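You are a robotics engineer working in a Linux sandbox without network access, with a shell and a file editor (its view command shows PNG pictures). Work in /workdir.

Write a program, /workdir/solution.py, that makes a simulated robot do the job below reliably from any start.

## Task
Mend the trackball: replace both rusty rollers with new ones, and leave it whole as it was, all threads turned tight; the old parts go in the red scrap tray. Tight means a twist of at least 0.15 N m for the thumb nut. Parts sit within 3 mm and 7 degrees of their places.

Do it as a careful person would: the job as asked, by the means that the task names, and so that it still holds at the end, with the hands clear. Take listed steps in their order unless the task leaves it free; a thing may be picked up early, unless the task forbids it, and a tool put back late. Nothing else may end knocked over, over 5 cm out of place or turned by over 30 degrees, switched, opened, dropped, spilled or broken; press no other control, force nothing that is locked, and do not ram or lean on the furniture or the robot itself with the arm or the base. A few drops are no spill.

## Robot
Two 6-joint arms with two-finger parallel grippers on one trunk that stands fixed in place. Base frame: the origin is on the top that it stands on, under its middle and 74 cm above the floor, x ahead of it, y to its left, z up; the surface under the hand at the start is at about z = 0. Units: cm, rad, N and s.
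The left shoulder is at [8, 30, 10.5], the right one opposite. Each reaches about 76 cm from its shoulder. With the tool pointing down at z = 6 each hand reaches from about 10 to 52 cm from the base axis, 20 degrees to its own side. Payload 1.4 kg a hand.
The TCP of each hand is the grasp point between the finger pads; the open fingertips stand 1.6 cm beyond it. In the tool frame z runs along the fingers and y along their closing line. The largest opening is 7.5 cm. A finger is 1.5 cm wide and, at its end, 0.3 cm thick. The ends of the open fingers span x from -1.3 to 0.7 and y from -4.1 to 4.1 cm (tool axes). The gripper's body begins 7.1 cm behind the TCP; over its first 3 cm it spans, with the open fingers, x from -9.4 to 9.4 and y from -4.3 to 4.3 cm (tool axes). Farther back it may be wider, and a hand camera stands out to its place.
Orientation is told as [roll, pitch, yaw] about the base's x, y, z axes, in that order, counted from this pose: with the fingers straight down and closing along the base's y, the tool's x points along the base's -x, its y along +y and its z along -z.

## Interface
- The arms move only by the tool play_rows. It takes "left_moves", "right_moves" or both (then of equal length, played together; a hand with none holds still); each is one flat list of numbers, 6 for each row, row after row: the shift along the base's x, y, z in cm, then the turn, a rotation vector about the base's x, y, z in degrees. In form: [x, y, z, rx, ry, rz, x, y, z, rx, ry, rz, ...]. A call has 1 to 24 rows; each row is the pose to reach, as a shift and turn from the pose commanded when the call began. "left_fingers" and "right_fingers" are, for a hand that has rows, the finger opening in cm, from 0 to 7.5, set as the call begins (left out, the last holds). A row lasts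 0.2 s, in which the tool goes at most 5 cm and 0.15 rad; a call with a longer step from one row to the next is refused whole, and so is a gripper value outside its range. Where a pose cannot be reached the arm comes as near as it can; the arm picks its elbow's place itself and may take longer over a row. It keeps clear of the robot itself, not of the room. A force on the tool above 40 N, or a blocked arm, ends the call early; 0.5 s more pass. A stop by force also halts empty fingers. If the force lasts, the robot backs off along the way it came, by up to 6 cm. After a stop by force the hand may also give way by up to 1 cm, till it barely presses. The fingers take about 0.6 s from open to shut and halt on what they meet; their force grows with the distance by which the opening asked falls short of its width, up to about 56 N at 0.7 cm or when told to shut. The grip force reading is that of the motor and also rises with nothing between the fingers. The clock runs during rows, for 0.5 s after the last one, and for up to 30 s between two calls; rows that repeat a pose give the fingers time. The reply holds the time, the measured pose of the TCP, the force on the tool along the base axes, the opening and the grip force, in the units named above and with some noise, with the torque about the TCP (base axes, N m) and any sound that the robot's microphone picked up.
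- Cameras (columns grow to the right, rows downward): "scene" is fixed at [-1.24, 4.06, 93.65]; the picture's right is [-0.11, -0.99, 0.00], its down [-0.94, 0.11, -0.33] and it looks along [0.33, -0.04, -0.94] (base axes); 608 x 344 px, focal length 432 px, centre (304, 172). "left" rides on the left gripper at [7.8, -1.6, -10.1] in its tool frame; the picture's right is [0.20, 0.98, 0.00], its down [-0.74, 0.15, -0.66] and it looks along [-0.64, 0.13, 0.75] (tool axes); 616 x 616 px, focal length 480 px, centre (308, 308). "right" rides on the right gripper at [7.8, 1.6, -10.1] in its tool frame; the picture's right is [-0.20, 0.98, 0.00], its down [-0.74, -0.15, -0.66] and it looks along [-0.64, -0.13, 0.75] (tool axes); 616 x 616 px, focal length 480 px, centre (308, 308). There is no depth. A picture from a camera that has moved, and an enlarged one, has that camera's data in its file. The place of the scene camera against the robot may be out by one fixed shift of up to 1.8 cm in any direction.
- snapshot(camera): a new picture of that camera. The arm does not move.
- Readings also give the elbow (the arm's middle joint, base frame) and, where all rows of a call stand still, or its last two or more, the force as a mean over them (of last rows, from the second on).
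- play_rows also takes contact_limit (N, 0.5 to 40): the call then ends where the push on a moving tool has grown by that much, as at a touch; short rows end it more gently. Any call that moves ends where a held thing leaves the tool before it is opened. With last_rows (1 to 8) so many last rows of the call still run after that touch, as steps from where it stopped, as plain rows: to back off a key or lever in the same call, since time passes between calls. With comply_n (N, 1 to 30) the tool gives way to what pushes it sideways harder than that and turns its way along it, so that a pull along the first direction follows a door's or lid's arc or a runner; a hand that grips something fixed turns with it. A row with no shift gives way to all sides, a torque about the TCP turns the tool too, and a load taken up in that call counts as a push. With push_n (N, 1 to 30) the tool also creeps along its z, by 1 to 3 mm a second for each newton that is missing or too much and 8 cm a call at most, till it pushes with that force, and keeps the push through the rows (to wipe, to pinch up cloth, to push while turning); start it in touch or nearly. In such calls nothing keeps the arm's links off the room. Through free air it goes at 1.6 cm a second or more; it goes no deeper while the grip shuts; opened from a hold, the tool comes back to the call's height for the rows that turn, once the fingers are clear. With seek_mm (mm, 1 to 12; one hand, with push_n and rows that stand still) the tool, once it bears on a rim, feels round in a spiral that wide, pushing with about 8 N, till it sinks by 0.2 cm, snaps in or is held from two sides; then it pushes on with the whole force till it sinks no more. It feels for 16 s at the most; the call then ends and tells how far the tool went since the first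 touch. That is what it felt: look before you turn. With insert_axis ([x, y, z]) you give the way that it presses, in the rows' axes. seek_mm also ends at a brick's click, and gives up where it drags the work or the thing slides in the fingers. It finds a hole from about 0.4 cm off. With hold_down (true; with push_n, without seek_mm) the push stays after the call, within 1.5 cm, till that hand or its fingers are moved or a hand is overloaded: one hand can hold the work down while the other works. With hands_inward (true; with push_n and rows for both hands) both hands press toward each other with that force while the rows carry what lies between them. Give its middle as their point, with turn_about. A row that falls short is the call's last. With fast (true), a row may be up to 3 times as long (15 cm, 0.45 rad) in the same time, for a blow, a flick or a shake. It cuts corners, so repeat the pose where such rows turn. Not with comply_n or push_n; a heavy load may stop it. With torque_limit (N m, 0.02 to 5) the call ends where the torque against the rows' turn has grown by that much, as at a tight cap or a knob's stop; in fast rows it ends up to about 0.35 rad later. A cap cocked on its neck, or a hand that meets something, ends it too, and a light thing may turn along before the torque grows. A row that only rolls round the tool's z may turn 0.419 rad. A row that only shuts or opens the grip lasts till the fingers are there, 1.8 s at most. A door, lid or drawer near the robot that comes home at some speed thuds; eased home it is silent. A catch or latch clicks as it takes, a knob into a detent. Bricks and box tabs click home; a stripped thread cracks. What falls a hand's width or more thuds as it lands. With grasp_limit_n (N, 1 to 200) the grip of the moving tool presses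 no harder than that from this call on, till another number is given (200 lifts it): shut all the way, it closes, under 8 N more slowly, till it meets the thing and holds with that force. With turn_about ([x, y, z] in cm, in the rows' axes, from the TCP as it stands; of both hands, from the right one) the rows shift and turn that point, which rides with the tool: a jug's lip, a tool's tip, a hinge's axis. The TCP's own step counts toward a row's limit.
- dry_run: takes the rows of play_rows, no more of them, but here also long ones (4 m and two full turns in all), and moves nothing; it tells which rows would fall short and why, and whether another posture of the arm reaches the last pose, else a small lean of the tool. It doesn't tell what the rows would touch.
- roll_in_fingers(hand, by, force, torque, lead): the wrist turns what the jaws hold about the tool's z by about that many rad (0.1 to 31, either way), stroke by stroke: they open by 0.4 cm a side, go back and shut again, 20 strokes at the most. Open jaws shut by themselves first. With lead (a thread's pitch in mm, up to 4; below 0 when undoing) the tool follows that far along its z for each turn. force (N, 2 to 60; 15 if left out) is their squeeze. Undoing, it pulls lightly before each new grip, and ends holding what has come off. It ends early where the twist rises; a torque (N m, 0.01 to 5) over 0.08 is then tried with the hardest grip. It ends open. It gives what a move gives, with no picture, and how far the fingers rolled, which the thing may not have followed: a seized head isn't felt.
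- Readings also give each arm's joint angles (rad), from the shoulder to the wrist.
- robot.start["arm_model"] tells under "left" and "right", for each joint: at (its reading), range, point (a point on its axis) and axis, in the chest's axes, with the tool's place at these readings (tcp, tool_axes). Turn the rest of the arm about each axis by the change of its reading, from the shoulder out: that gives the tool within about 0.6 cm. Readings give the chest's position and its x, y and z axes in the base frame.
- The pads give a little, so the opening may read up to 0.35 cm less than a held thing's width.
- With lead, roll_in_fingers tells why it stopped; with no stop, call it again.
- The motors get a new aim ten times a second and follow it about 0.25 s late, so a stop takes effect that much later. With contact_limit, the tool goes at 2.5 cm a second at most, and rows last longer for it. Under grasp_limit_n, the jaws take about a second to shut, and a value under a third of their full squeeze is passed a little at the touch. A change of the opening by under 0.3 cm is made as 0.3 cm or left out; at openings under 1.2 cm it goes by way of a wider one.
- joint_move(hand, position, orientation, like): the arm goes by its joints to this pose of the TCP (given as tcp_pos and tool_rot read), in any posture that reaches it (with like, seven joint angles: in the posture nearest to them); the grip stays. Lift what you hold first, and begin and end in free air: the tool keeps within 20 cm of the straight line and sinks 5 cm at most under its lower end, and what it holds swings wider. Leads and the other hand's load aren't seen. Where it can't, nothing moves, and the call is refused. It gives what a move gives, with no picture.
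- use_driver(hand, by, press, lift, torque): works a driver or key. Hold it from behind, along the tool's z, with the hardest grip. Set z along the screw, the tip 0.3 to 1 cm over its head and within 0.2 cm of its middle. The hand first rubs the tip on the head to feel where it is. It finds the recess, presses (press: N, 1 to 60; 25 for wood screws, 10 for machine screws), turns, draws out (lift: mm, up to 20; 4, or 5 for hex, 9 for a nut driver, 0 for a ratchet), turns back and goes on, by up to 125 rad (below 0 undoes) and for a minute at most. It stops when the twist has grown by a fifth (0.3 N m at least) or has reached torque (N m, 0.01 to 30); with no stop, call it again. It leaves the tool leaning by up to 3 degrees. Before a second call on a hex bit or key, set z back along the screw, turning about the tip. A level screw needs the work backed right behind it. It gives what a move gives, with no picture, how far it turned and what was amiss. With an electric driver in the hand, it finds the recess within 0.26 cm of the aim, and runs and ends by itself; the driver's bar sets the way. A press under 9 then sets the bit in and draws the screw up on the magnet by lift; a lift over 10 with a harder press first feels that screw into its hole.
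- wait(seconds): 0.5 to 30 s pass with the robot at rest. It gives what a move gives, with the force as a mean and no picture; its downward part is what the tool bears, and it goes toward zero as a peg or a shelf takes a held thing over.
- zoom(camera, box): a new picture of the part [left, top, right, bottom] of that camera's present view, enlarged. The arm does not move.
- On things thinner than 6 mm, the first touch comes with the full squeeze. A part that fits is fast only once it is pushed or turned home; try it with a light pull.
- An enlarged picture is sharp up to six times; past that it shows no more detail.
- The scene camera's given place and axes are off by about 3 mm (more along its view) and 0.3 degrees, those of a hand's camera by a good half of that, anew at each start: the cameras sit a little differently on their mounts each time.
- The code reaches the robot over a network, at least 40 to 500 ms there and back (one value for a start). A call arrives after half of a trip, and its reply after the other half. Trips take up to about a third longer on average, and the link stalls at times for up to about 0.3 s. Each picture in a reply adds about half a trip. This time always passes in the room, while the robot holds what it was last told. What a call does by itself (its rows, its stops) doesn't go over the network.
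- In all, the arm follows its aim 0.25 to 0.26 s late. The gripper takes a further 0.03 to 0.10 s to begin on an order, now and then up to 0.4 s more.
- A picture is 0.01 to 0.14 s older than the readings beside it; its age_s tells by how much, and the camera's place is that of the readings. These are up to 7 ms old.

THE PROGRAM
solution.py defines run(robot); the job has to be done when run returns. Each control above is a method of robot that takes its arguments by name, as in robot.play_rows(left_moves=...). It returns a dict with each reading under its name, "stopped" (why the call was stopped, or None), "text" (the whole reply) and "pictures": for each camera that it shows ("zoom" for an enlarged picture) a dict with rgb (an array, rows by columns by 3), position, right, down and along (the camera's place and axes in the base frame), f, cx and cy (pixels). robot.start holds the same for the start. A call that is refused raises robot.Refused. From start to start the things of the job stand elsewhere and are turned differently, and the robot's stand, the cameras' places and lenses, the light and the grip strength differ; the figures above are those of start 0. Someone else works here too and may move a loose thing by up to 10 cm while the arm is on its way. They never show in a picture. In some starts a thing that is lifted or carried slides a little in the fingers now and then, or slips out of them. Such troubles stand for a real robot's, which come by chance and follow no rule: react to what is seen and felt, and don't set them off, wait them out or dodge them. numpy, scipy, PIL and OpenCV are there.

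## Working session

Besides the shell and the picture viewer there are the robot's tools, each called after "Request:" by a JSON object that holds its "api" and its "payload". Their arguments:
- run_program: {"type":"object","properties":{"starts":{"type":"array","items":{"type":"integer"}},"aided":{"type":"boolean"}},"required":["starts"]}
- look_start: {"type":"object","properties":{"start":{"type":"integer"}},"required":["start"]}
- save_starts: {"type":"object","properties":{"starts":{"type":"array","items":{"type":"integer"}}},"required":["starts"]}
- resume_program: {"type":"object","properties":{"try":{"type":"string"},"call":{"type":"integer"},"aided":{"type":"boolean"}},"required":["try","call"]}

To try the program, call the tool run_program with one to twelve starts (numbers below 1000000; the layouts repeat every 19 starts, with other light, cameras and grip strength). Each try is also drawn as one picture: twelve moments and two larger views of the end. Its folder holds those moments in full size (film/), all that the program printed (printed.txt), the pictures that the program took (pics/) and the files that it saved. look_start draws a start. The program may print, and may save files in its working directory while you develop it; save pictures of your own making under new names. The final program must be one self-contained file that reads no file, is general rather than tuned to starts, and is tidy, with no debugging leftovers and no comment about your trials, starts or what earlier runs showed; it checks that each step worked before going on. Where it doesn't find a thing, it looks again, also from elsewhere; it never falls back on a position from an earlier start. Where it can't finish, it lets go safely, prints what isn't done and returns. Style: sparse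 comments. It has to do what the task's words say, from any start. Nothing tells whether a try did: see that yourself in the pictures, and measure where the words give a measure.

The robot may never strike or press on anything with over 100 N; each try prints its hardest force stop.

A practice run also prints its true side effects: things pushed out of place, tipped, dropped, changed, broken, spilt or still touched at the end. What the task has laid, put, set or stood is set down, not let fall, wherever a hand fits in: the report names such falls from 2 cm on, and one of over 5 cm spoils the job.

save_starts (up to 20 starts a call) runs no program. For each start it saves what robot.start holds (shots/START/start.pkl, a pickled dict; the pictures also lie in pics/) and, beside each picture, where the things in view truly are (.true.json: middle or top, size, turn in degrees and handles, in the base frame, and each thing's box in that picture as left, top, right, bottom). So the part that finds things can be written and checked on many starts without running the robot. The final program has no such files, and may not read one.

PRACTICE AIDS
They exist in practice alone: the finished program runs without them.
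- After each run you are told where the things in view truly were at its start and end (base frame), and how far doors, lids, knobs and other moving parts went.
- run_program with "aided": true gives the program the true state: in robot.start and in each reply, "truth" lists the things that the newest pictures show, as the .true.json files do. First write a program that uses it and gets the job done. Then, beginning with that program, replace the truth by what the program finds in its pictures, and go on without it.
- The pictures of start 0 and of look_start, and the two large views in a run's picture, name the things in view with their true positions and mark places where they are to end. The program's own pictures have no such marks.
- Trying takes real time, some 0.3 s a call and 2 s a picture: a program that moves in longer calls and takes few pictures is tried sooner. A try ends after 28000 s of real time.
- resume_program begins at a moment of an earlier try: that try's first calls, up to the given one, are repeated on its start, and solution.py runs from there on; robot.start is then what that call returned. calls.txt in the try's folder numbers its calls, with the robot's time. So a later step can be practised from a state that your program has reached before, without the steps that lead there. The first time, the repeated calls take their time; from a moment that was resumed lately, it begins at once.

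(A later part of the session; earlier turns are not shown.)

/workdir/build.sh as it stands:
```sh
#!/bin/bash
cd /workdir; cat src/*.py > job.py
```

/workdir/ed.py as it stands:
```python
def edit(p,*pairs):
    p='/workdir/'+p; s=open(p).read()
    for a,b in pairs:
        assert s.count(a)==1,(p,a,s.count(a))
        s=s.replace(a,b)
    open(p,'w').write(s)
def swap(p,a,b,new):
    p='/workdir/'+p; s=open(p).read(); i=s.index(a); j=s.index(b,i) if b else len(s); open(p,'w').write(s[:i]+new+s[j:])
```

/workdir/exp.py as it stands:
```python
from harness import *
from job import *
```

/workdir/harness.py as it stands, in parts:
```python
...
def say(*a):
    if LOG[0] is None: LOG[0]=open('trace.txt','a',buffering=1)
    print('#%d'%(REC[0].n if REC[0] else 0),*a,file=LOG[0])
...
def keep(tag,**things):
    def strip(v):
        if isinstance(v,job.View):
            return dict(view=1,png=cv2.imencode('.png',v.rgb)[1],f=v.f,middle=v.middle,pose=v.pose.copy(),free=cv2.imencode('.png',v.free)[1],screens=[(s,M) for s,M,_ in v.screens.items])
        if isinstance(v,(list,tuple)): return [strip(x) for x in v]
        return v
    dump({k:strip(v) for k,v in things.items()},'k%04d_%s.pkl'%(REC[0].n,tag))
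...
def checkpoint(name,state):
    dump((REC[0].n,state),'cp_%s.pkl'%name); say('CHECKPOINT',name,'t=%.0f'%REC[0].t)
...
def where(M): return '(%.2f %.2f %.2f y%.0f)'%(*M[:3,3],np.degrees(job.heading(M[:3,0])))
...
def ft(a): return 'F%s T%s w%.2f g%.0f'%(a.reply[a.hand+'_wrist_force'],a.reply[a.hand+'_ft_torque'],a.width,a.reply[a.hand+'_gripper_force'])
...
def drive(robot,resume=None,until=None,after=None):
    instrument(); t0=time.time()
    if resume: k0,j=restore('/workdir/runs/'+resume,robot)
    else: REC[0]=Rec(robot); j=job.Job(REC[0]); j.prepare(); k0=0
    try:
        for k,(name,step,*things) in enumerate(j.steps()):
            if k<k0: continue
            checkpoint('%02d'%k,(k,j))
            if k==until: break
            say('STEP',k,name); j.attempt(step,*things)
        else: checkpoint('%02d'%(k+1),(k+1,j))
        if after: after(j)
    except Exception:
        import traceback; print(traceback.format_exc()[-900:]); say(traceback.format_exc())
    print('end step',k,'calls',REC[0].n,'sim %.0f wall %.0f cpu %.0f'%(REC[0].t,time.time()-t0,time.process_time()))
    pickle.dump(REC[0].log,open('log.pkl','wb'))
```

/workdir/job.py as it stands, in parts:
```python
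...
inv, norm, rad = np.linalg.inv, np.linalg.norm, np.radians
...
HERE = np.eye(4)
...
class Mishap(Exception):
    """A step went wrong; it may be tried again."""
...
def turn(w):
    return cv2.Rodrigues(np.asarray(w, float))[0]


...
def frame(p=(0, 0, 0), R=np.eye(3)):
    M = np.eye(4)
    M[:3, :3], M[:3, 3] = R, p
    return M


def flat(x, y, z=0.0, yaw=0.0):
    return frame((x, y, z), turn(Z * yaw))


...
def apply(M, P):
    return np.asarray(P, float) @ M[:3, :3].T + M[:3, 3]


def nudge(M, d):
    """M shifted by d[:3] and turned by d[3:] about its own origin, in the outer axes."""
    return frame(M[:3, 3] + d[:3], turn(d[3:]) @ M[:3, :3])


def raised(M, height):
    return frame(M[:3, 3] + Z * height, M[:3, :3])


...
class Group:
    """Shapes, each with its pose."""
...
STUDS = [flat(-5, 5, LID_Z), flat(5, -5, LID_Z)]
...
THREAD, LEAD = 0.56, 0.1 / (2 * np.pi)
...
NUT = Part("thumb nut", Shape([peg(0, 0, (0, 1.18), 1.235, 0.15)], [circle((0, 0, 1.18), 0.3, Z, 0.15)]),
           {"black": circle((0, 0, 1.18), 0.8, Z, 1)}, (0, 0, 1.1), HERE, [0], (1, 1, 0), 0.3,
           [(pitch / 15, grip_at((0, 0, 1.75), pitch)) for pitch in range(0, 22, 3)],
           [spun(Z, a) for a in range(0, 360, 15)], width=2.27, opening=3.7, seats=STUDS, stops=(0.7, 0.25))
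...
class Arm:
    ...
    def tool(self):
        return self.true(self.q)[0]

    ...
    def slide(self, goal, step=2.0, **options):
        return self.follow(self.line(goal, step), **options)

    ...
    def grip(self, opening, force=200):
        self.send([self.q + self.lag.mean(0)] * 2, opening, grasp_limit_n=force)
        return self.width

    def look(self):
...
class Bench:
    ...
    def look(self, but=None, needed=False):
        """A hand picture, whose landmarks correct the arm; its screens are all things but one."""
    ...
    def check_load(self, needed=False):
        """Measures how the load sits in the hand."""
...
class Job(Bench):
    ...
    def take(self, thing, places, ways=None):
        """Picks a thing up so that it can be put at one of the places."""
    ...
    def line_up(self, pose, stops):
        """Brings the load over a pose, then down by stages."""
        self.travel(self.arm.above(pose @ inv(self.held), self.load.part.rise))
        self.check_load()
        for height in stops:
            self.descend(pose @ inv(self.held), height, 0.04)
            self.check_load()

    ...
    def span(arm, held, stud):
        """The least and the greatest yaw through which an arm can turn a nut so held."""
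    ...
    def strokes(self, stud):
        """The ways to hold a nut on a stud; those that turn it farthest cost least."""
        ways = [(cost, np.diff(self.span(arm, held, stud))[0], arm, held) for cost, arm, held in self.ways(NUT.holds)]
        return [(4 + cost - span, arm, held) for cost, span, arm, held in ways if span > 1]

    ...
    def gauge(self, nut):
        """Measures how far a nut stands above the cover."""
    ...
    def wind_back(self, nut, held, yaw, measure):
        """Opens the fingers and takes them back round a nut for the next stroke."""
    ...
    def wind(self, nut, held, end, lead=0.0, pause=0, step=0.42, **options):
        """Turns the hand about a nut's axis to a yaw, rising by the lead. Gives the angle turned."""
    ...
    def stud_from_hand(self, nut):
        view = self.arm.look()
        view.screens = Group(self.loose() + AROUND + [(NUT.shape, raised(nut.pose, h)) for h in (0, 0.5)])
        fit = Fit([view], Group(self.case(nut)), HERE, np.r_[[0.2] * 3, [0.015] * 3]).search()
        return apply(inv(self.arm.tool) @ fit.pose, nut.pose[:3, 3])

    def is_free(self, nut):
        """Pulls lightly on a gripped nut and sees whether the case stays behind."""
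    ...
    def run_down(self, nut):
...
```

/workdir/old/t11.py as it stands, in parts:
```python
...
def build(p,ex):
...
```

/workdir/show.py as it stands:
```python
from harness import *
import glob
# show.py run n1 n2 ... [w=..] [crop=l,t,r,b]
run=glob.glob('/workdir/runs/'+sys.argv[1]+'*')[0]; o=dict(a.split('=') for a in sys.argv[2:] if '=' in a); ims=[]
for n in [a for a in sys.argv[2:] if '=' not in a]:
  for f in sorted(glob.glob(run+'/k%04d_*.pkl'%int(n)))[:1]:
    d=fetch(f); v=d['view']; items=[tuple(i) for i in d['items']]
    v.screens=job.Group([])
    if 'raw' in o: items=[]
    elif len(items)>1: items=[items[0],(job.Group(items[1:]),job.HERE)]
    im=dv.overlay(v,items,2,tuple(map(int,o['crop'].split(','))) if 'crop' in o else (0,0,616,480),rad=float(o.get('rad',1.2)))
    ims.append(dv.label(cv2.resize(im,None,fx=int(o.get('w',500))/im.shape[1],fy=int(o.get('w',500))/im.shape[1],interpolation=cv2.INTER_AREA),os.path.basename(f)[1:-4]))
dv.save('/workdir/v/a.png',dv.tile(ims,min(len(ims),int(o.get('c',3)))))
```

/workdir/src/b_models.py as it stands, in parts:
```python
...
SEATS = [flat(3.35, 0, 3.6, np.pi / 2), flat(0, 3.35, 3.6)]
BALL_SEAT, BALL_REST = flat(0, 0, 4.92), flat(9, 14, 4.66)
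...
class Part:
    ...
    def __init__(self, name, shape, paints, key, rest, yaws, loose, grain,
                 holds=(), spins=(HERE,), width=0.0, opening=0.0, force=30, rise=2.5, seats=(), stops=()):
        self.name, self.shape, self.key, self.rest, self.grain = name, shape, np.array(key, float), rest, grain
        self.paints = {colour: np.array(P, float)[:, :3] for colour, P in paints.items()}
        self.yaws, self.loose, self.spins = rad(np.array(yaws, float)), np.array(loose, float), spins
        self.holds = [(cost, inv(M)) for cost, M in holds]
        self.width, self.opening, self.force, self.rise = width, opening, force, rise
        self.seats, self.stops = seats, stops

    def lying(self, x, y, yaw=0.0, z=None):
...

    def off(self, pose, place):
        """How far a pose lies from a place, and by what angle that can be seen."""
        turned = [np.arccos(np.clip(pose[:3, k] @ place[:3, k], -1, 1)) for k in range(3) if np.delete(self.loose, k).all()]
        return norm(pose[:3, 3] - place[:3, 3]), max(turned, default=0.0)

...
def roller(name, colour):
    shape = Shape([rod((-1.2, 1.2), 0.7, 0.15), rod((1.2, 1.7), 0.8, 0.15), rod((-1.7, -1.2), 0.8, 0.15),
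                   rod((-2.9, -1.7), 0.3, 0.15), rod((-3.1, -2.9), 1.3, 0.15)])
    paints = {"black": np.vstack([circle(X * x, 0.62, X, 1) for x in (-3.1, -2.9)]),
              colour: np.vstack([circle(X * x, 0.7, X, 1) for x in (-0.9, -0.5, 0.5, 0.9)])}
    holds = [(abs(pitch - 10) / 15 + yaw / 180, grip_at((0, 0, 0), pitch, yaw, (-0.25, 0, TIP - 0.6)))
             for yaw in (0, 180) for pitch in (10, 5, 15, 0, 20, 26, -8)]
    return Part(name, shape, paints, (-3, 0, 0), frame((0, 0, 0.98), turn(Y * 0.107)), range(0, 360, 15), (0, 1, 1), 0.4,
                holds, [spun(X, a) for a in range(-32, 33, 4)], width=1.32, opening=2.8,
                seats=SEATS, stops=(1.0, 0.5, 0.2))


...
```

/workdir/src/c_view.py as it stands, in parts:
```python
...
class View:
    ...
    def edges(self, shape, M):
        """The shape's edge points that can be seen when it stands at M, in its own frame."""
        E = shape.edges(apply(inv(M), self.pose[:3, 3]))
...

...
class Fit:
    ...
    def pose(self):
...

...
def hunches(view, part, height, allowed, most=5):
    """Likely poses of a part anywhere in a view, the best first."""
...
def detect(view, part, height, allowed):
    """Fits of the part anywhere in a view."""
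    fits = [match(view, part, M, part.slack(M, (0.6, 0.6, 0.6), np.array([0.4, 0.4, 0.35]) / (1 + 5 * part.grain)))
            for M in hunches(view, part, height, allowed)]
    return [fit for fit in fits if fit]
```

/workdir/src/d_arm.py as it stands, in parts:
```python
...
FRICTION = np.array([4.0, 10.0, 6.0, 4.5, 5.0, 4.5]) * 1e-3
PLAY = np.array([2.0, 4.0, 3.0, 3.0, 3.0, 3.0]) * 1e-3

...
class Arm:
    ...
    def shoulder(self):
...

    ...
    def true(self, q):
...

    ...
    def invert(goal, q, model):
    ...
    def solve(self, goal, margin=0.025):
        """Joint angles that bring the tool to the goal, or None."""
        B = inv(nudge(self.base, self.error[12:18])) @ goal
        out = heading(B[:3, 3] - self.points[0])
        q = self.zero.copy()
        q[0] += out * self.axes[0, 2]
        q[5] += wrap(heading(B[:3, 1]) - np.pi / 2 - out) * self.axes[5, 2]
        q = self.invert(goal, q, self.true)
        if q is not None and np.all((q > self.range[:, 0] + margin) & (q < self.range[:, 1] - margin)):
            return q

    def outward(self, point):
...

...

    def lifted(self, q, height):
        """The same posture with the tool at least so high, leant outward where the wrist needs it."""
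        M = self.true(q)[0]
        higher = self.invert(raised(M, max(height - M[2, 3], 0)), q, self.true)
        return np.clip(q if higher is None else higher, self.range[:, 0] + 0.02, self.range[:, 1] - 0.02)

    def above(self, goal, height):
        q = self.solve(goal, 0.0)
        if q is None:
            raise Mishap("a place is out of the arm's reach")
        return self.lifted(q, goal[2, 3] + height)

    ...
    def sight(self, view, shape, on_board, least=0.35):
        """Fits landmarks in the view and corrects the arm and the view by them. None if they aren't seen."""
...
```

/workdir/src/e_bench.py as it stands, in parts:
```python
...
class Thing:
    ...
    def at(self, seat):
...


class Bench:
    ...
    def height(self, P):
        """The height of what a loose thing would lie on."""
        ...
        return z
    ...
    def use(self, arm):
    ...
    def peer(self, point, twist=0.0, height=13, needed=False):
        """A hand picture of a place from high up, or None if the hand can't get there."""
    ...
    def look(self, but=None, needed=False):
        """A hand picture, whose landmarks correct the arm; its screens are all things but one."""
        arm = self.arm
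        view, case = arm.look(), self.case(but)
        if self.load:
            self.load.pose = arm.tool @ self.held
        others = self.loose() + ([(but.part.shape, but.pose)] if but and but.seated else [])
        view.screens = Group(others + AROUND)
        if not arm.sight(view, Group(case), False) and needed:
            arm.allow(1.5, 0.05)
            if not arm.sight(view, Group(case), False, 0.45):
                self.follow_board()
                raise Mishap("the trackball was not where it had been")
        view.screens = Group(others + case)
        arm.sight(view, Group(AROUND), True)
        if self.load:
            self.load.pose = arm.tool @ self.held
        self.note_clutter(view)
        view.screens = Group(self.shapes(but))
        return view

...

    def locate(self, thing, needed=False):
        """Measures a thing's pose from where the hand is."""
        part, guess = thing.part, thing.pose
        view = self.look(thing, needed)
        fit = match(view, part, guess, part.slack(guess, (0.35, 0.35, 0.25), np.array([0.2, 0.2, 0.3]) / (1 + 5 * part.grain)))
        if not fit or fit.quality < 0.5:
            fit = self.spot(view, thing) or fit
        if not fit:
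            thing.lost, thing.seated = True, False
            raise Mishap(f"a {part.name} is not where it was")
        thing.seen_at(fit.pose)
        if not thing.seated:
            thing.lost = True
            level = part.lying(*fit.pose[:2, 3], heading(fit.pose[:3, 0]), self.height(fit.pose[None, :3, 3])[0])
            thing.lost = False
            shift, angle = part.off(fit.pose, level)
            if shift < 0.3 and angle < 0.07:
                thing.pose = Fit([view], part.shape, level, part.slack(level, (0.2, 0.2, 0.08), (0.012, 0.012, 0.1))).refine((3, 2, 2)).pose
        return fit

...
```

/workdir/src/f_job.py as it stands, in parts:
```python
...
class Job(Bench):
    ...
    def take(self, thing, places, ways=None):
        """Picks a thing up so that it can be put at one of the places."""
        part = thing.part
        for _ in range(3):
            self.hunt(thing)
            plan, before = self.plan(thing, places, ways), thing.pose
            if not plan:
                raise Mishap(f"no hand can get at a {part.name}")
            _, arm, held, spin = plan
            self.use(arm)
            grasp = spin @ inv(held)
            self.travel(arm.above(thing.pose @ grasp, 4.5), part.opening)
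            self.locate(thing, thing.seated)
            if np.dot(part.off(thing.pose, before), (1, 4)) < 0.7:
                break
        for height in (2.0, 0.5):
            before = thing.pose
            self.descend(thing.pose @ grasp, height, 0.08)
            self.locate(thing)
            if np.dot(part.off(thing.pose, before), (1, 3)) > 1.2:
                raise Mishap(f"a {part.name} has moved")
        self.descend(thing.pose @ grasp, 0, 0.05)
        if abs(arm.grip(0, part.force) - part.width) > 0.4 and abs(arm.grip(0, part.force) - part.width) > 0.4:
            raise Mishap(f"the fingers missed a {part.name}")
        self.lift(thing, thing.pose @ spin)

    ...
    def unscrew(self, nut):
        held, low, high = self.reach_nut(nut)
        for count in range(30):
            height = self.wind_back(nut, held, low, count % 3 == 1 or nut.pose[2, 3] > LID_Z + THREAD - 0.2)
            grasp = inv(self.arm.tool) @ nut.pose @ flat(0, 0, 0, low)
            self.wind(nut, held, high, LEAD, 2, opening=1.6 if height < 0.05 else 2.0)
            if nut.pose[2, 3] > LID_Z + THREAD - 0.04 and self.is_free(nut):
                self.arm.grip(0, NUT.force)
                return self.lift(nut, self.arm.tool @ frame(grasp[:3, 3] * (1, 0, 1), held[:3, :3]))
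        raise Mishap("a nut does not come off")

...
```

View /workdir/v/a.png

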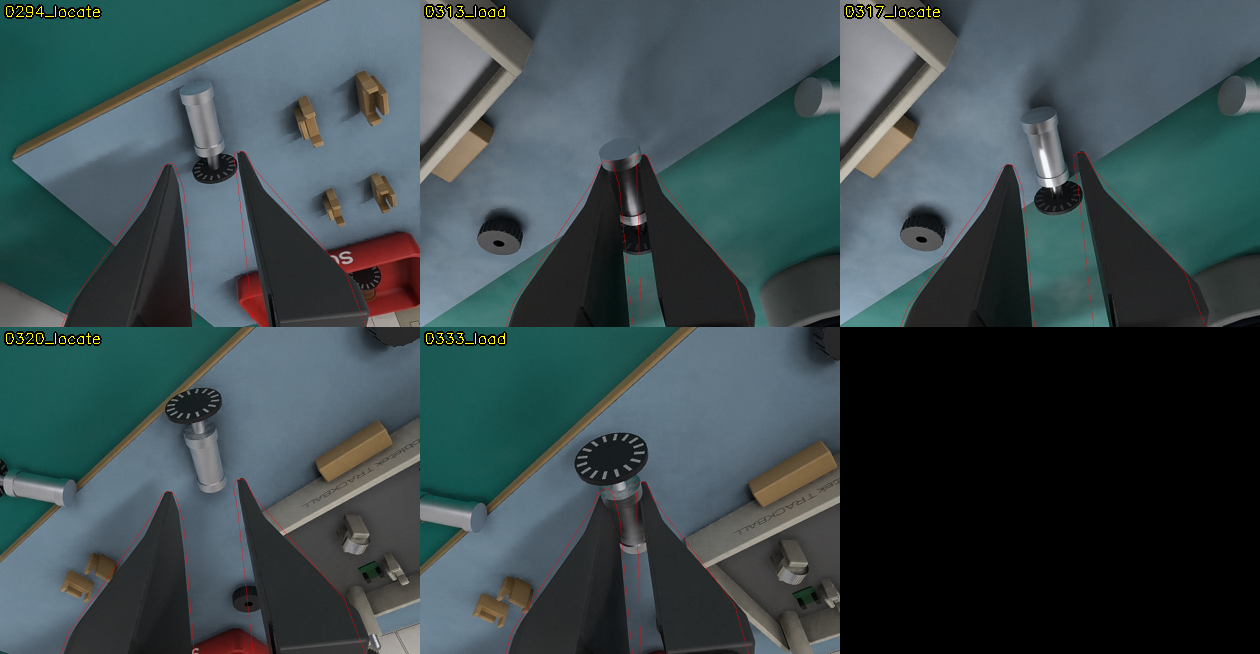

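```bash
cd /workdir && cat > /tmp/e.py <<'E'
import sys; sys.path.insert(0,'/workdir')
from ed import *
swap('src/d_arm.py','    def lifted(','    def above(','''    def lifted(self, q, height):
        """The same posture with the tool at least so high, leant outward where the arm needs it."""
        M = self.true(q)[0]
        M, across = raised(M, max(height - M[2, 3], 0)), flat(0, 0, 0, self.outward(M[:3, 3]))[:3, 1]
        for lean in np.arange(0, 1.2, 0.04):
            higher = self.invert(nudge(M, np.r_[0, 0, 0, -lean * across]), q, self.true)
            if higher is not None and higher[2] > min(BENT, q[2] - 0.01):
                return np.clip(higher, self.range[:, 0] + 0.02, self.range[:, 1] - 0.02)
        raise Mishap("the arm can't rise there")

''')
edit('src/d_arm.py',('PLAY = np','BENT = 0.35\nPLAY = np'),
 ('if q is not None and np.all((q >','if q is not None and q[2] > BENT and np.all((q >'))
edit('src/b_models.py',
 ('''rise=2.5, seats=(), stops=()):''','''rise=2.5, seats=(), stops=(), length=0.0):'''),
 ('''self.seats, self.stops = seats, stops
''','''self.seats, self.stops, self.length = seats, stops, length
'''),
 ('''    def off(self''','''    def propped(self, pose, height):
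        """A level pose and, where the part's far end is over another level, the pose tipped onto that."""
        ends = apply(pose, [self.key, self.key + self.length * X])
        step = np.diff(height(ends))[0]
        if not 0.5 < abs(step) < 2:
            return [pose]
        return [pose, pose @ frame(self.key, turn(-Y * step / self.length)) @ frame(-self.key)]

    def off(self'''),
 ('seats=SEATS, stops=(1.0, 0.5, 0.2))','seats=SEATS, stops=(1.0, 0.5, 0.2), length=4.5)'))
edit('src/c_view.py',('for M in hunches(view, part, height, allowed)]','for level in hunches(view, part, height, allowed) for M in part.propped(level, height)]'))
edit('src/e_bench.py',
 ('''        if not arm.sight(view, Group(case), False) and needed:''',
  '''        if not arm.sight(view, Group(case), False) and needed and len(view.edges(Group(case), HERE)) > 100:'''),
 ('''        if not thing.seated:
            thing.lost = True
''','''        if thing.seated:
            self.arm.sight(view, Group([(part.shape, thing.pose)]), thing.at(BALL_REST))
        else:
            thing.lost = True
'''))
edit('src/f_job.py',
 ('''            if not plan:
                raise Mishap(f"no hand can get at a {part.name}")
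''','''            if not plan:
                self.inspect(thing)
                raise Mishap(f"no hand can get at a {part.name}")
'''),
 ('self.locate(thing, thing.seated)','self.locate(thing, thing.seated and not thing.at(BALL_REST))'),
 ('THREAD - 0.04 and self.is_free','THREAD - 0.09 and self.is_free'),
)
edit('src/e_bench.py',('''    def locate(self''','''    def inspect(self, thing):
        """Measures a thing again from close by."""
        point = thing.pose[:2, 3]
        if not self.load:
            self.use(min(self.arms, key=lambda arm: norm(arm.shoulder[:2] - point)))
        any(self.peer(point, twist, height) for height in (10, 14) for twist in (0, 1, -1))
        self.locate(thing)

    def locate(self'''))
E
python /tmp/e.py && ./build.sh && grep CHECKPOINT runs/014_start3/trace.txt | tail -1; grep CHECKPOINT runs/014_start7/trace.txt | tail -1
cat > solution.py <<'E'
from harness import *
def run(robot): drive(robot, resume='014_start3/cp_10.pkl')
E
```

```text
#353 CHECKPOINT 10 t=482
#341 CHECKPOINT 10 t=617
```

```bash
cd /workdir && cat > /tmp/e.py <<'E'
import sys; sys.path.insert(0,'/workdir')
from ed import *
edit('harness.py',('''    if resume: k0,j=''','''    if isinstance(resume,list):
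        def when(p):
            d,c=p.split('/'); return [float(l.split('t=')[1]) for l in open('/workdir/runs/%s/trace.txt'%d) if 'CHECKPOINT '+c[3:-4]+' ' in l][0]
        resume=min(resume,key=lambda p:abs(when(p)-robot.start['time'])); print(resume)
    if resume: k0,j='''),("print(traceback.format_exc()[-900:])","print(traceback.format_exc()[-300:])"))
E
python /tmp/e.py; cat > solution.py <<'E'
from harness import *
def run(robot): drive(robot, resume=['014_start3/cp_10.pkl','014_start7/cp_10.pkl'])
E
```

```text
(no output)
```

Request:
{"api": "resume_program", "payload": {"try": "014_start3", "call": 353}}

```text
start 3: the program crashed; ended at 483 s after 0 calls; force stops 0; side effects: none; picture: runs/015_start3/film.png
truly, at the start (base frame, cm): new roller middle [23.8, 1.6, 2.4], turned 78.0 degrees; new roller middle [25.5, -26.7, 2.4], turned -58.0 degrees; ball middle [36.3, 2.6, 4.9], turned -90.0 degrees; trackball cover middle [36.3, 2.6, 5.7], turned -90.0 degrees; thumb nut middle [31.3, 7.6, 6.9], turned -90.0 degrees; thumb nut middle [41.3, -2.4, 6.9], turned -90.0 degrees; red scrap tray top [44.8, -20.4, 1.8], turned 90.0 degrees; scrap tray middle [44.8, -20.4, 2.7], turned -90.0 degrees; trackball base middle [36.3, 2.6, 4.2], turned -90.0 degrees; trackball project board middle [36.3, 2.6, 1.6], turned -90.0 degrees; patch lead middle [25.5, 52.5, 0.3]; phono plug middle [34.8, 57.3, 0.6], turned -90.0 degrees; trackball leaflet middle [62.4, 3.5, 13.3], turned -91.0 degrees; phono plug middle [34.8, 61.5, 0.6], turned -90.0 degrees; patch lead middle [25.5, 59.4, 0.3]
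truly, at the end (base frame, cm): new roller middle [35.6, 5.8, 3.6], turned 180.0 degrees; new roller middle [39.5, 1.9, 3.6], turned -90.0 degrees; ball middle [45.3, 16.6, 4.7], turned -60.0 degrees; trackball cover middle [34.4, 24.6, 3.1], turned -90.0 degrees; thumb nut middle [32.3, 14.6, 2.0], turned 153.0 degrees; rusty roller middle [44.8, -23.6, 2.8], turned 179.0 degrees; rusty roller middle [44.9, -17.6, 2.9], turned 178.0 degrees; red scrap tray top [44.8, -20.4, 1.8], turned 90.0 degrees; trackball base middle [36.3, 2.6, 4.2], turned -90.0 degrees; trackball project board middle [36.3, 2.6, 1.6], turned -90.0 degrees; trackball leaflet middle [62.4, 3.5, 13.3], turned -91.0 degrees; scrap tray middle [44.8, -20.4, 2.7], turned -90.0 degrees; patch lead middle [25.5, 52.5, 0.3]; patch lead middle [25.5, 59.4, 0.3]; phono plug middle [34.8, 61.5, 0.6], turned -90.0 degrees
Traceback (most recent call last):
  File "solution.py", line 1, in <module>
    from harness import *
ModuleNotFoundError: No module named 'harness'
```

```bash
cd /workdir && cat > drv.sh <<'E'
#!/bin/bash
# drv.sh 'args for drive'
cd /workdir; ./build.sh
printf 'import sys; sys.path.insert(0,"/workdir")\nfrom harness import *\nimport exp\ndef run(robot): drive(robot, %s)\n' "$1" > solution.py
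python -c "import job" 
E
chmod +x drv.sh; echo "from harness import *" > exp.py; ./drv.sh "resume=['014_start3/cp_10.pkl','014_start7/cp_10.pkl']"
```

```text
(no output)
```

Request:
{"api": "resume_program", "payload": {"try": "014_start3", "call": 353}}

```text
start 3: the program ran to its end; ended at 559 s after 73 calls; force stops 0; side effects: none; picture: runs/016_start3/film.png
truly, at the start (base frame, cm): new roller middle [23.8, 1.6, 2.4], turned 78.0 degrees; new roller middle [25.5, -26.7, 2.4], turned -58.0 degrees; ball middle [36.3, 2.6, 4.9], turned -90.0 degrees; trackball cover middle [36.3, 2.6, 5.7], turned -90.0 degrees; thumb nut middle [31.3, 7.6, 6.9], turned -90.0 degrees; thumb nut middle [41.3, -2.4, 6.9], turned -90.0 degrees; red scrap tray top [44.8, -20.4, 1.8], turned 90.0 degrees; scrap tray middle [44.8, -20.4, 2.7], turned -90.0 degrees; trackball base middle [36.3, 2.6, 4.2], turned -90.0 degrees; trackball project board middle [36.3, 2.6, 1.6], turned -90.0 degrees; patch lead middle [25.5, 52.5, 0.3]; phono plug middle [34.8, 57.3, 0.6], turned -90.0 degrees; trackball leaflet middle [62.4, 3.5, 13.3], turned -91.0 degrees; phono plug middle [34.8, 61.5, 0.6], turned -90.0 degrees; patch lead middle [25.5, 59.4, 0.3]
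truly, at the end (base frame, cm): new roller middle [39.6, 1.9, 3.6], turned -90.0 degrees; ball middle [36.3, 2.6, 4.9], turned -89.0 degrees; trackball cover middle [36.3, 2.6, 5.7], turned -90.0 degrees; thumb nut middle [32.3, 14.6, 2.0], turned 153.0 degrees; thumb nut middle [36.2, -9.4, 2.0], turned 69.0 degrees; rusty roller middle [44.8, -23.6, 2.8], turned 179.0 degrees; rusty roller middle [44.9, -17.6, 2.9], turned 178.0 degrees; red scrap tray top [44.8, -20.4, 1.8], turned 90.0 degrees; trackball base middle [36.3, 2.6, 4.2], turned -90.0 degrees; trackball project board middle [36.3, 2.6, 1.6], turned -90.0 degrees; trackball leaflet middle [62.4, 3.5, 13.3], turned -91.0 degrees; scrap tray middle [44.8, -20.4, 2.7], turned -90.0 degrees; monitor plug middle [35.1, 50.3, 0.6], turned -90.0 degrees
014_start3/cp_10.pkl
end step 11 calls 426 sim 559 wall 95 cpu 9
```

```bash
cd /workdir && cut -c1-200 runs/016_start3/trace.txt; N=$(grep "load cover" runs/016_start3/trace.txt | sed 's/#\([0-9]*\).*/\1/' | tail -5 | tr '\n' ' '); python show.py 016_start3 $N 426 w=420 c=3
```

```text
#353 CHECKPOINT 10 t=0
#353 STEP 10 putting the ball back
#354   travel right (-11.30 -35.69 15.32 y0 l1) 488.0s
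#355   travel left (8.85 13.90 10.26 y-15 l0) 3.6s
#356   locate ball 0.79/1.00 [-0.09 0.05 -0.00 0.0 0.0 0.0] (9.00 14.00 4.66 y0) seated case - ar - ar 0.80/70[0.09 0.05 0.01 0.0 -0.1 -0.0]
#362    settle z7.62 [0.16 -0.15 0.08] -> [0.07 -0.12 -0.25 -0.3 0.0 0.0] n5 F[-0.6, 0.5, 0.2] T[-0.04, 0.07, 0.06] w7.00 g0
#363   locate ball 0.78/1.00 [0.06 0.19 -0.02 0.0 0.0 0.0] (9.00 14.00 4.66 y0) seated case - ar - ar 0.78/70[-0.05 -0.08 0.02 -0.1 0.0 -0.0]
#366    settle z6.12 [-0.05 0.06 -0.19] -> [0.02 -0.07 -0.01 -0.1 0.1 -0.1] n2 F[5.7, -1.7, 1.5] T[0.05, 0.04, -0.01] w7.00 g0
#367   locate ball 0.76/1.00 [0.02 0.13 -0.02 0.0 0.0 0.0] (9.00 14.00 4.66 y0) seated case - ar - ar 0.76/70[-0.01 -0.02 0.01 -0.0 -0.0 -0.0]
#370    settle z5.62 [0.10 0.04 -0.12] -> [-0.02 0.00 -0.01 0.0 0.1 -0.1] n2 F[-3.4, 1.8, 0.3] T[0.02, -0.05, -0.01] w7.00 g0
#371    grip (0, 30) (8.95 14.17 5.58 y-15 l0) F[-2.2, 0.4, -0.3] T[0.04, 0.01, 0.11] w5.65 g28
#374   load ball 0.77/0.73 [0.02 0.11 0.02 -0.0 -0.0 0.0] (9.06 13.96 7.88 y-15) w5.62 case - ar 0.64/72[0.01 -0.08 0.11 -0.1 -0.2 -0.2]
#375   travel left (-0.11 0.22 8.54 y-45 l1) 2.9s
#376   load ball 0.75/0.73 [0.01 0.00 -0.02 0.0 -0.0 -0.0] (-0.05 0.12 7.56 y-45) w5.62 case 0.56/670[-0.01 -0.04 -0.03 -0.1 0.1 0.1] ar -
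#382    settle z6.75 [-0.06 -0.00 0.40] -> [0.05 -0.01 0.15 0.0 -0.5 -0.2] n5 F[-0.7, 0.2, -3.2] T[0.02, -0.04, 0.05] w5.62 g29
#383   load ball 0.85/0.73 [0.02 -0.00 -0.05 -0.0 -0.0 -0.0] (-0.01 -0.01 5.72 y-45) w5.62 case 0.56/686[0.06 -0.06 -0.02 -0.1 -0.1 -0.1] ar -
#385    grip (7.0,) (0.23 0.18 6.02 y-45 l1) F[-2.4, 1.8, -0.9] T[0.01, -0.04, -0.02] w7.03 g0
#387   locate ball 0.84/1.00 [0.02 0.03 0.04 0.0 0.0 0.0] (0.00 0.00 4.92 y0) seated case 0.84/70[-0.01 -0.00 -0.00 0.0 -0.0 -0.0]
#387 CHECKPOINT 11 t=519
#387 STEP 11 putting the cover back
#388   travel left (-1.88 26.72 9.91 y0 l2) 5.1s
#389   locate cover 0.64/0.70 [0.08 0.03 -0.03 0.0 -0.1 -0.0] (-1.91 22.04 -2.62 y-0)  case - ar 0.64/306[-0.13 -0.17 0.09 -0.2 -0.2 0.1]
#390    settle z7.37 [0.02 -0.03 0.06] -> [0.02 -0.03 0.06 -0.0 -0.5 0.1] n0 F[-0.3, -0.3, 1.4] T[-0.03, 0.06, 0.02] w2.40 g0
#391   locate cover 0.68/0.54 [-0.02 -0.00 0.00 0.0 -0.0 -0.1] (-1.93 22.03 -2.61 y-0)  case - ar 0.65/260[0.02 -0.10 0.03 -0.2 -0.1 -0.0]
#393    settle z5.87 [-0.08 -0.03 0.11] -> [0.02 -0.03 0.16 0.2 -0.4 0.1] n1 F[3.5, 0.9, -0.3] T[0.04, -0.01, 0.06] w2.40 g0
#394   locate cover 0.69/0.46 [0.00 -0.01 0.00 -0.1 -0.0 0.0] (-1.93 22.02 -2.61 y-0)  case - ar 0.65/251[0.03 0.03 -0.00 0.0 -0.0 0.0]
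#396    settle z5.37 [0.00 -0.09 -0.02] -> [0.04 -0.01 0.01 0.1 -0.0 -0.0] n1 F[-0.7, -0.1, -0.6] T[0.01, -0.04, 0.01] w2.40 g0
#397    grip (0, 200) (-1.75 26.76 5.36 y-0 l3) F[-3.0, -0.7, -0.5] T[0.04, -0.03, -0.02] w0.93 g60
#400   load cover 0.71/0.31 [0.01 -0.00 0.03 0.0 0.1 -0.1] (-2.01 22.01 2.06 y-0) w0.93 case - ar 0.61/226[0.03 -0.05 -0.05 -0.0 0.1 -0.1]
#401   travel left (0.15 4.95 12.59 y0 l3) 4.9s
#402   load cover 0.72/0.31 [0.00 -0.00 0.01 0.0 0.1 -0.1] (-0.12 0.35 4.47 y0) w0.93 case - ar 0.77/112[-0.05 0.00 -0.02 0.1 0.1 -0.0]
#408    settle z11.21 [-0.01 -0.02 0.28] -> [-0.12 -0.04 0.11 -0.1 0.2 -0.1] n5 F[2.6, -1.9, 0.6] T[0.03, 0.07, 0.05] w0.93 g60
#409   load cover 0.72/0.31 [-0.01 -0.00 -0.00 0.1 -0.0 -0.0] (0.16 0.14 3.11 y0) w0.93 case - ar 0.78/111[-0.03 0.05 0.01 0.1 0.0 -0.0]
#415    settle z9.41 [-0.06 -0.08 0.12] -> [0.12 -0.23 0.03 -0.4 -0.5 -0.0] n5 F[-4.5, 3.4, -4.6] T[0.0, 0.02, 0.04] w0.93 g60
#416   load cover 0.75/0.31 [0.00 0.00 0.01 -0.0 0.0 0.0] (-0.17 0.29 1.34 y-0) w0.93 case - ar 0.79/118[0.01 0.00 0.02 0.0 -0.1 -0.1]
#417    settle z9.12 [0.01 0.01 0.08] -> [0.01 0.01 0.08 0.0 -0.1 0.2] n0 F[6.4, -3.4, 2.8] T[0.08, 0.09, -0.05] w0.93 g60
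#418   load cover 0.77/0.31 [-0.01 -0.00 -0.00 0.0 -0.0 0.0] (-0.02 0.09 1.03 y-0) w0.93 case - ar 0.80/120[-0.01 0.08 0.02 0.1 -0.0 0.0]
#421    settle z8.61 [0.05 -0.04 -0.39] -> [0.02 0.00 -0.09 0.4 -0.1 0.1] n2 F[-3.5, 2.4, 0.6] T[0.08, 0.05, 0.02] w0.93 g60
#422   load cover 0.79/0.31 [0.00 0.00 0.00 0.0 0.0 0.0] (-0.04 -0.02 0.65 y-0) w0.93 case - ar 0.80/117[-0.00 0.03 0.04 0.0 -0.1 0.0]
#424    grip (2.4,) (0.04 4.66 8.04 y-0 l3) F[-2.3, 2.3, -1.2] T[-0.1, -0.04, 0.01] w2.42 g0
#426   locate cover 0.65/0.56 [0.00 0.06 0.02 0.1 0.1 0.0] (0.00 0.00 0.00 y0) seated case 0.65/230[-0.02 -0.04 0.00 0.0 -0.0 0.0]
#426 CHECKPOINT 12 t=559
```

View /workdir/v/a.png

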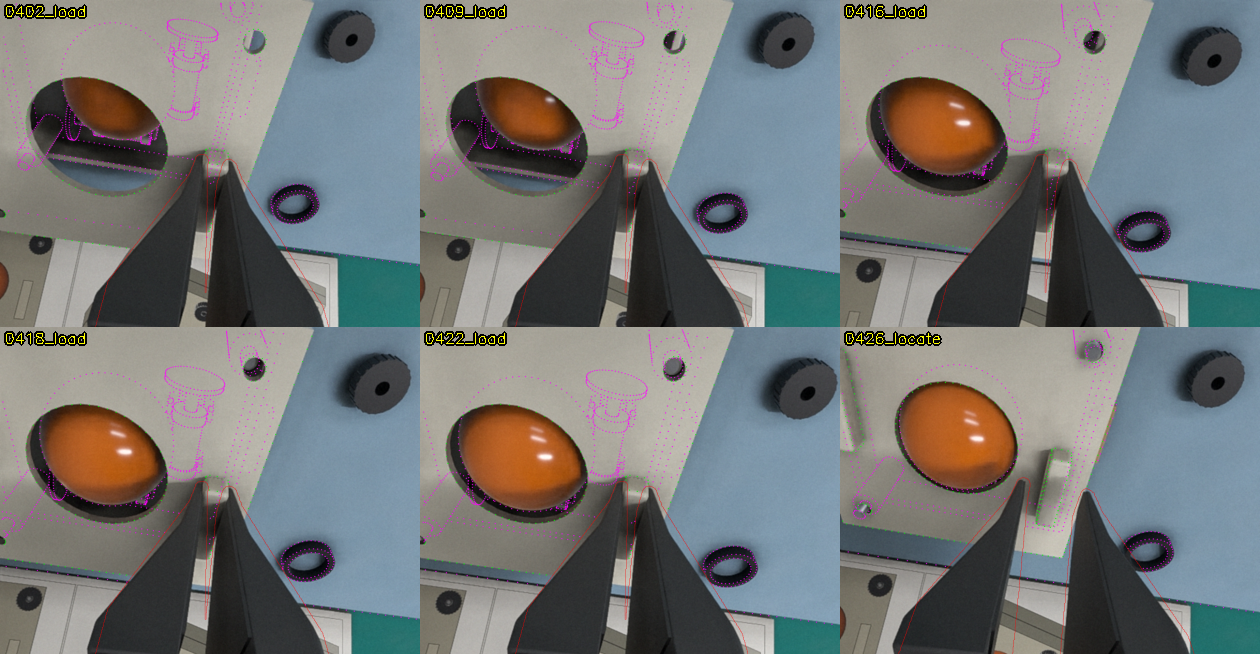

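```bash
cd /workdir && cat > exp.py <<'E'
from harness import *
from job import *
def zoomkeep(j,tag):
    v=j.arm.look(); keep(tag,view=v,items=[(NUT.shape,j.nuts[0].pose)])
def nuts(j):
    nut,stud=j.nuts[0],STUDS[0]
    top = raised(stud, THREAD)
    j.take(nut, [(0, top)], j.strokes(stud))
    arm=j.arm
    low, high = j.span(arm, j.held, stud); say('span',low,high)
    j.line_up(top @ flat(0, 0, 0, high), NUT.stops)
    held=j.held
    checkpoint('a',(12,j))
    for h in (0,-0.1,-0.2,-0.3):
        arm.slide(raised(top @ flat(0, 0, 0, high) @ inv(held),h),learn=False); say('press',h,where(arm.tool@held),ft(arm))
    j.check_load()
    nut.pose, nut.seated, j.load = raised(top, -0.2), True, None
    for k in range(1,5):
        j.wind(nut, held, high+(low-high)*k/4, LEAD, step=0.14); say('stud',j.stud_from_hand(nut))
    nut.pose=top
    free=j.is_free(nut); say('free',free)
    if free: return
    arm.grip(NUT.opening); j.gauge(nut)
    held,low,high=j.run_down(nut)
    checkpoint('b',(12,j))
    for n in range(3):
        arm.grip(0,9)
        for k in range(1,9):
            j.wind(nut, held, high+(low-high)*k/8, 0, step=0.14)
        j.wind_back(nut, held, high, True)
E
./drv.sh "resume='016_start3/cp_12.pkl', after=exp.nuts"; sed -i 's/    try:\n        for k/XX/' harness.py
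```

```text
(no output)
```

Request:
{"api": "resume_program", "payload": {"try": "016_start3", "call": 426}}

```text
start 3: the program ran to its end; ended at 705 s after 112 calls; force stops 0; side effects: none; picture: runs/017_start3/film.png
truly, at the start (base frame, cm): new roller middle [23.8, 1.6, 2.4], turned 78.0 degrees; new roller middle [25.5, -26.7, 2.4], turned -58.0 degrees; ball middle [36.3, 2.6, 4.9], turned -90.0 degrees; trackball cover middle [36.3, 2.6, 5.7], turned -90.0 degrees; thumb nut middle [31.3, 7.6, 6.9], turned -90.0 degrees; thumb nut middle [41.3, -2.4, 6.9], turned -90.0 degrees; red scrap tray top [44.8, -20.4, 1.8], turned 90.0 degrees; scrap tray middle [44.8, -20.4, 2.7], turned -90.0 degrees; trackball base middle [36.3, 2.6, 4.2], turned -90.0 degrees; trackball project board middle [36.3, 2.6, 1.6], turned -90.0 degrees; patch lead middle [25.5, 52.5, 0.3]; phono plug middle [34.8, 57.3, 0.6], turned -90.0 degrees; trackball leaflet middle [62.4, 3.5, 13.3], turned -91.0 degrees; phono plug middle [34.8, 61.5, 0.6], turned -90.0 degrees; patch lead middle [25.5, 59.4, 0.3]
truly, at the end (base frame, cm): new roller middle [35.6, 5.9, 3.6], turned 180.0 degrees; ball middle [36.3, 2.6, 4.9], turned -89.0 degrees; trackball cover middle [36.3, 2.7, 5.7], turned -90.0 degrees; thumb nut middle [31.3, 7.6, 6.9], turned 99.0 degrees; thumb nut middle [36.2, -9.4, 2.0], turned 69.0 degrees; rusty roller middle [44.8, -23.6, 2.8], turned 179.0 degrees; rusty roller middle [44.9, -17.6, 2.9], turned 178.0 degrees; red scrap tray top [44.8, -20.4, 1.8], turned 90.0 degrees; trackball base middle [36.3, 2.6, 4.2], turned -90.0 degrees; trackball project board middle [36.3, 2.6, 1.6], turned -90.0 degrees; scrap tray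 middle [44.8, -20.4, 2.7], turned -90.0 degrees; trackball leaflet middle [62.4, 3.5, 13.3], turned -91.0 degrees; monitor plug middle [35.1, 50.3, 0.6], turned -90.0 degrees
end step 11 calls 538 sim 705 wall 218 cpu 12
```

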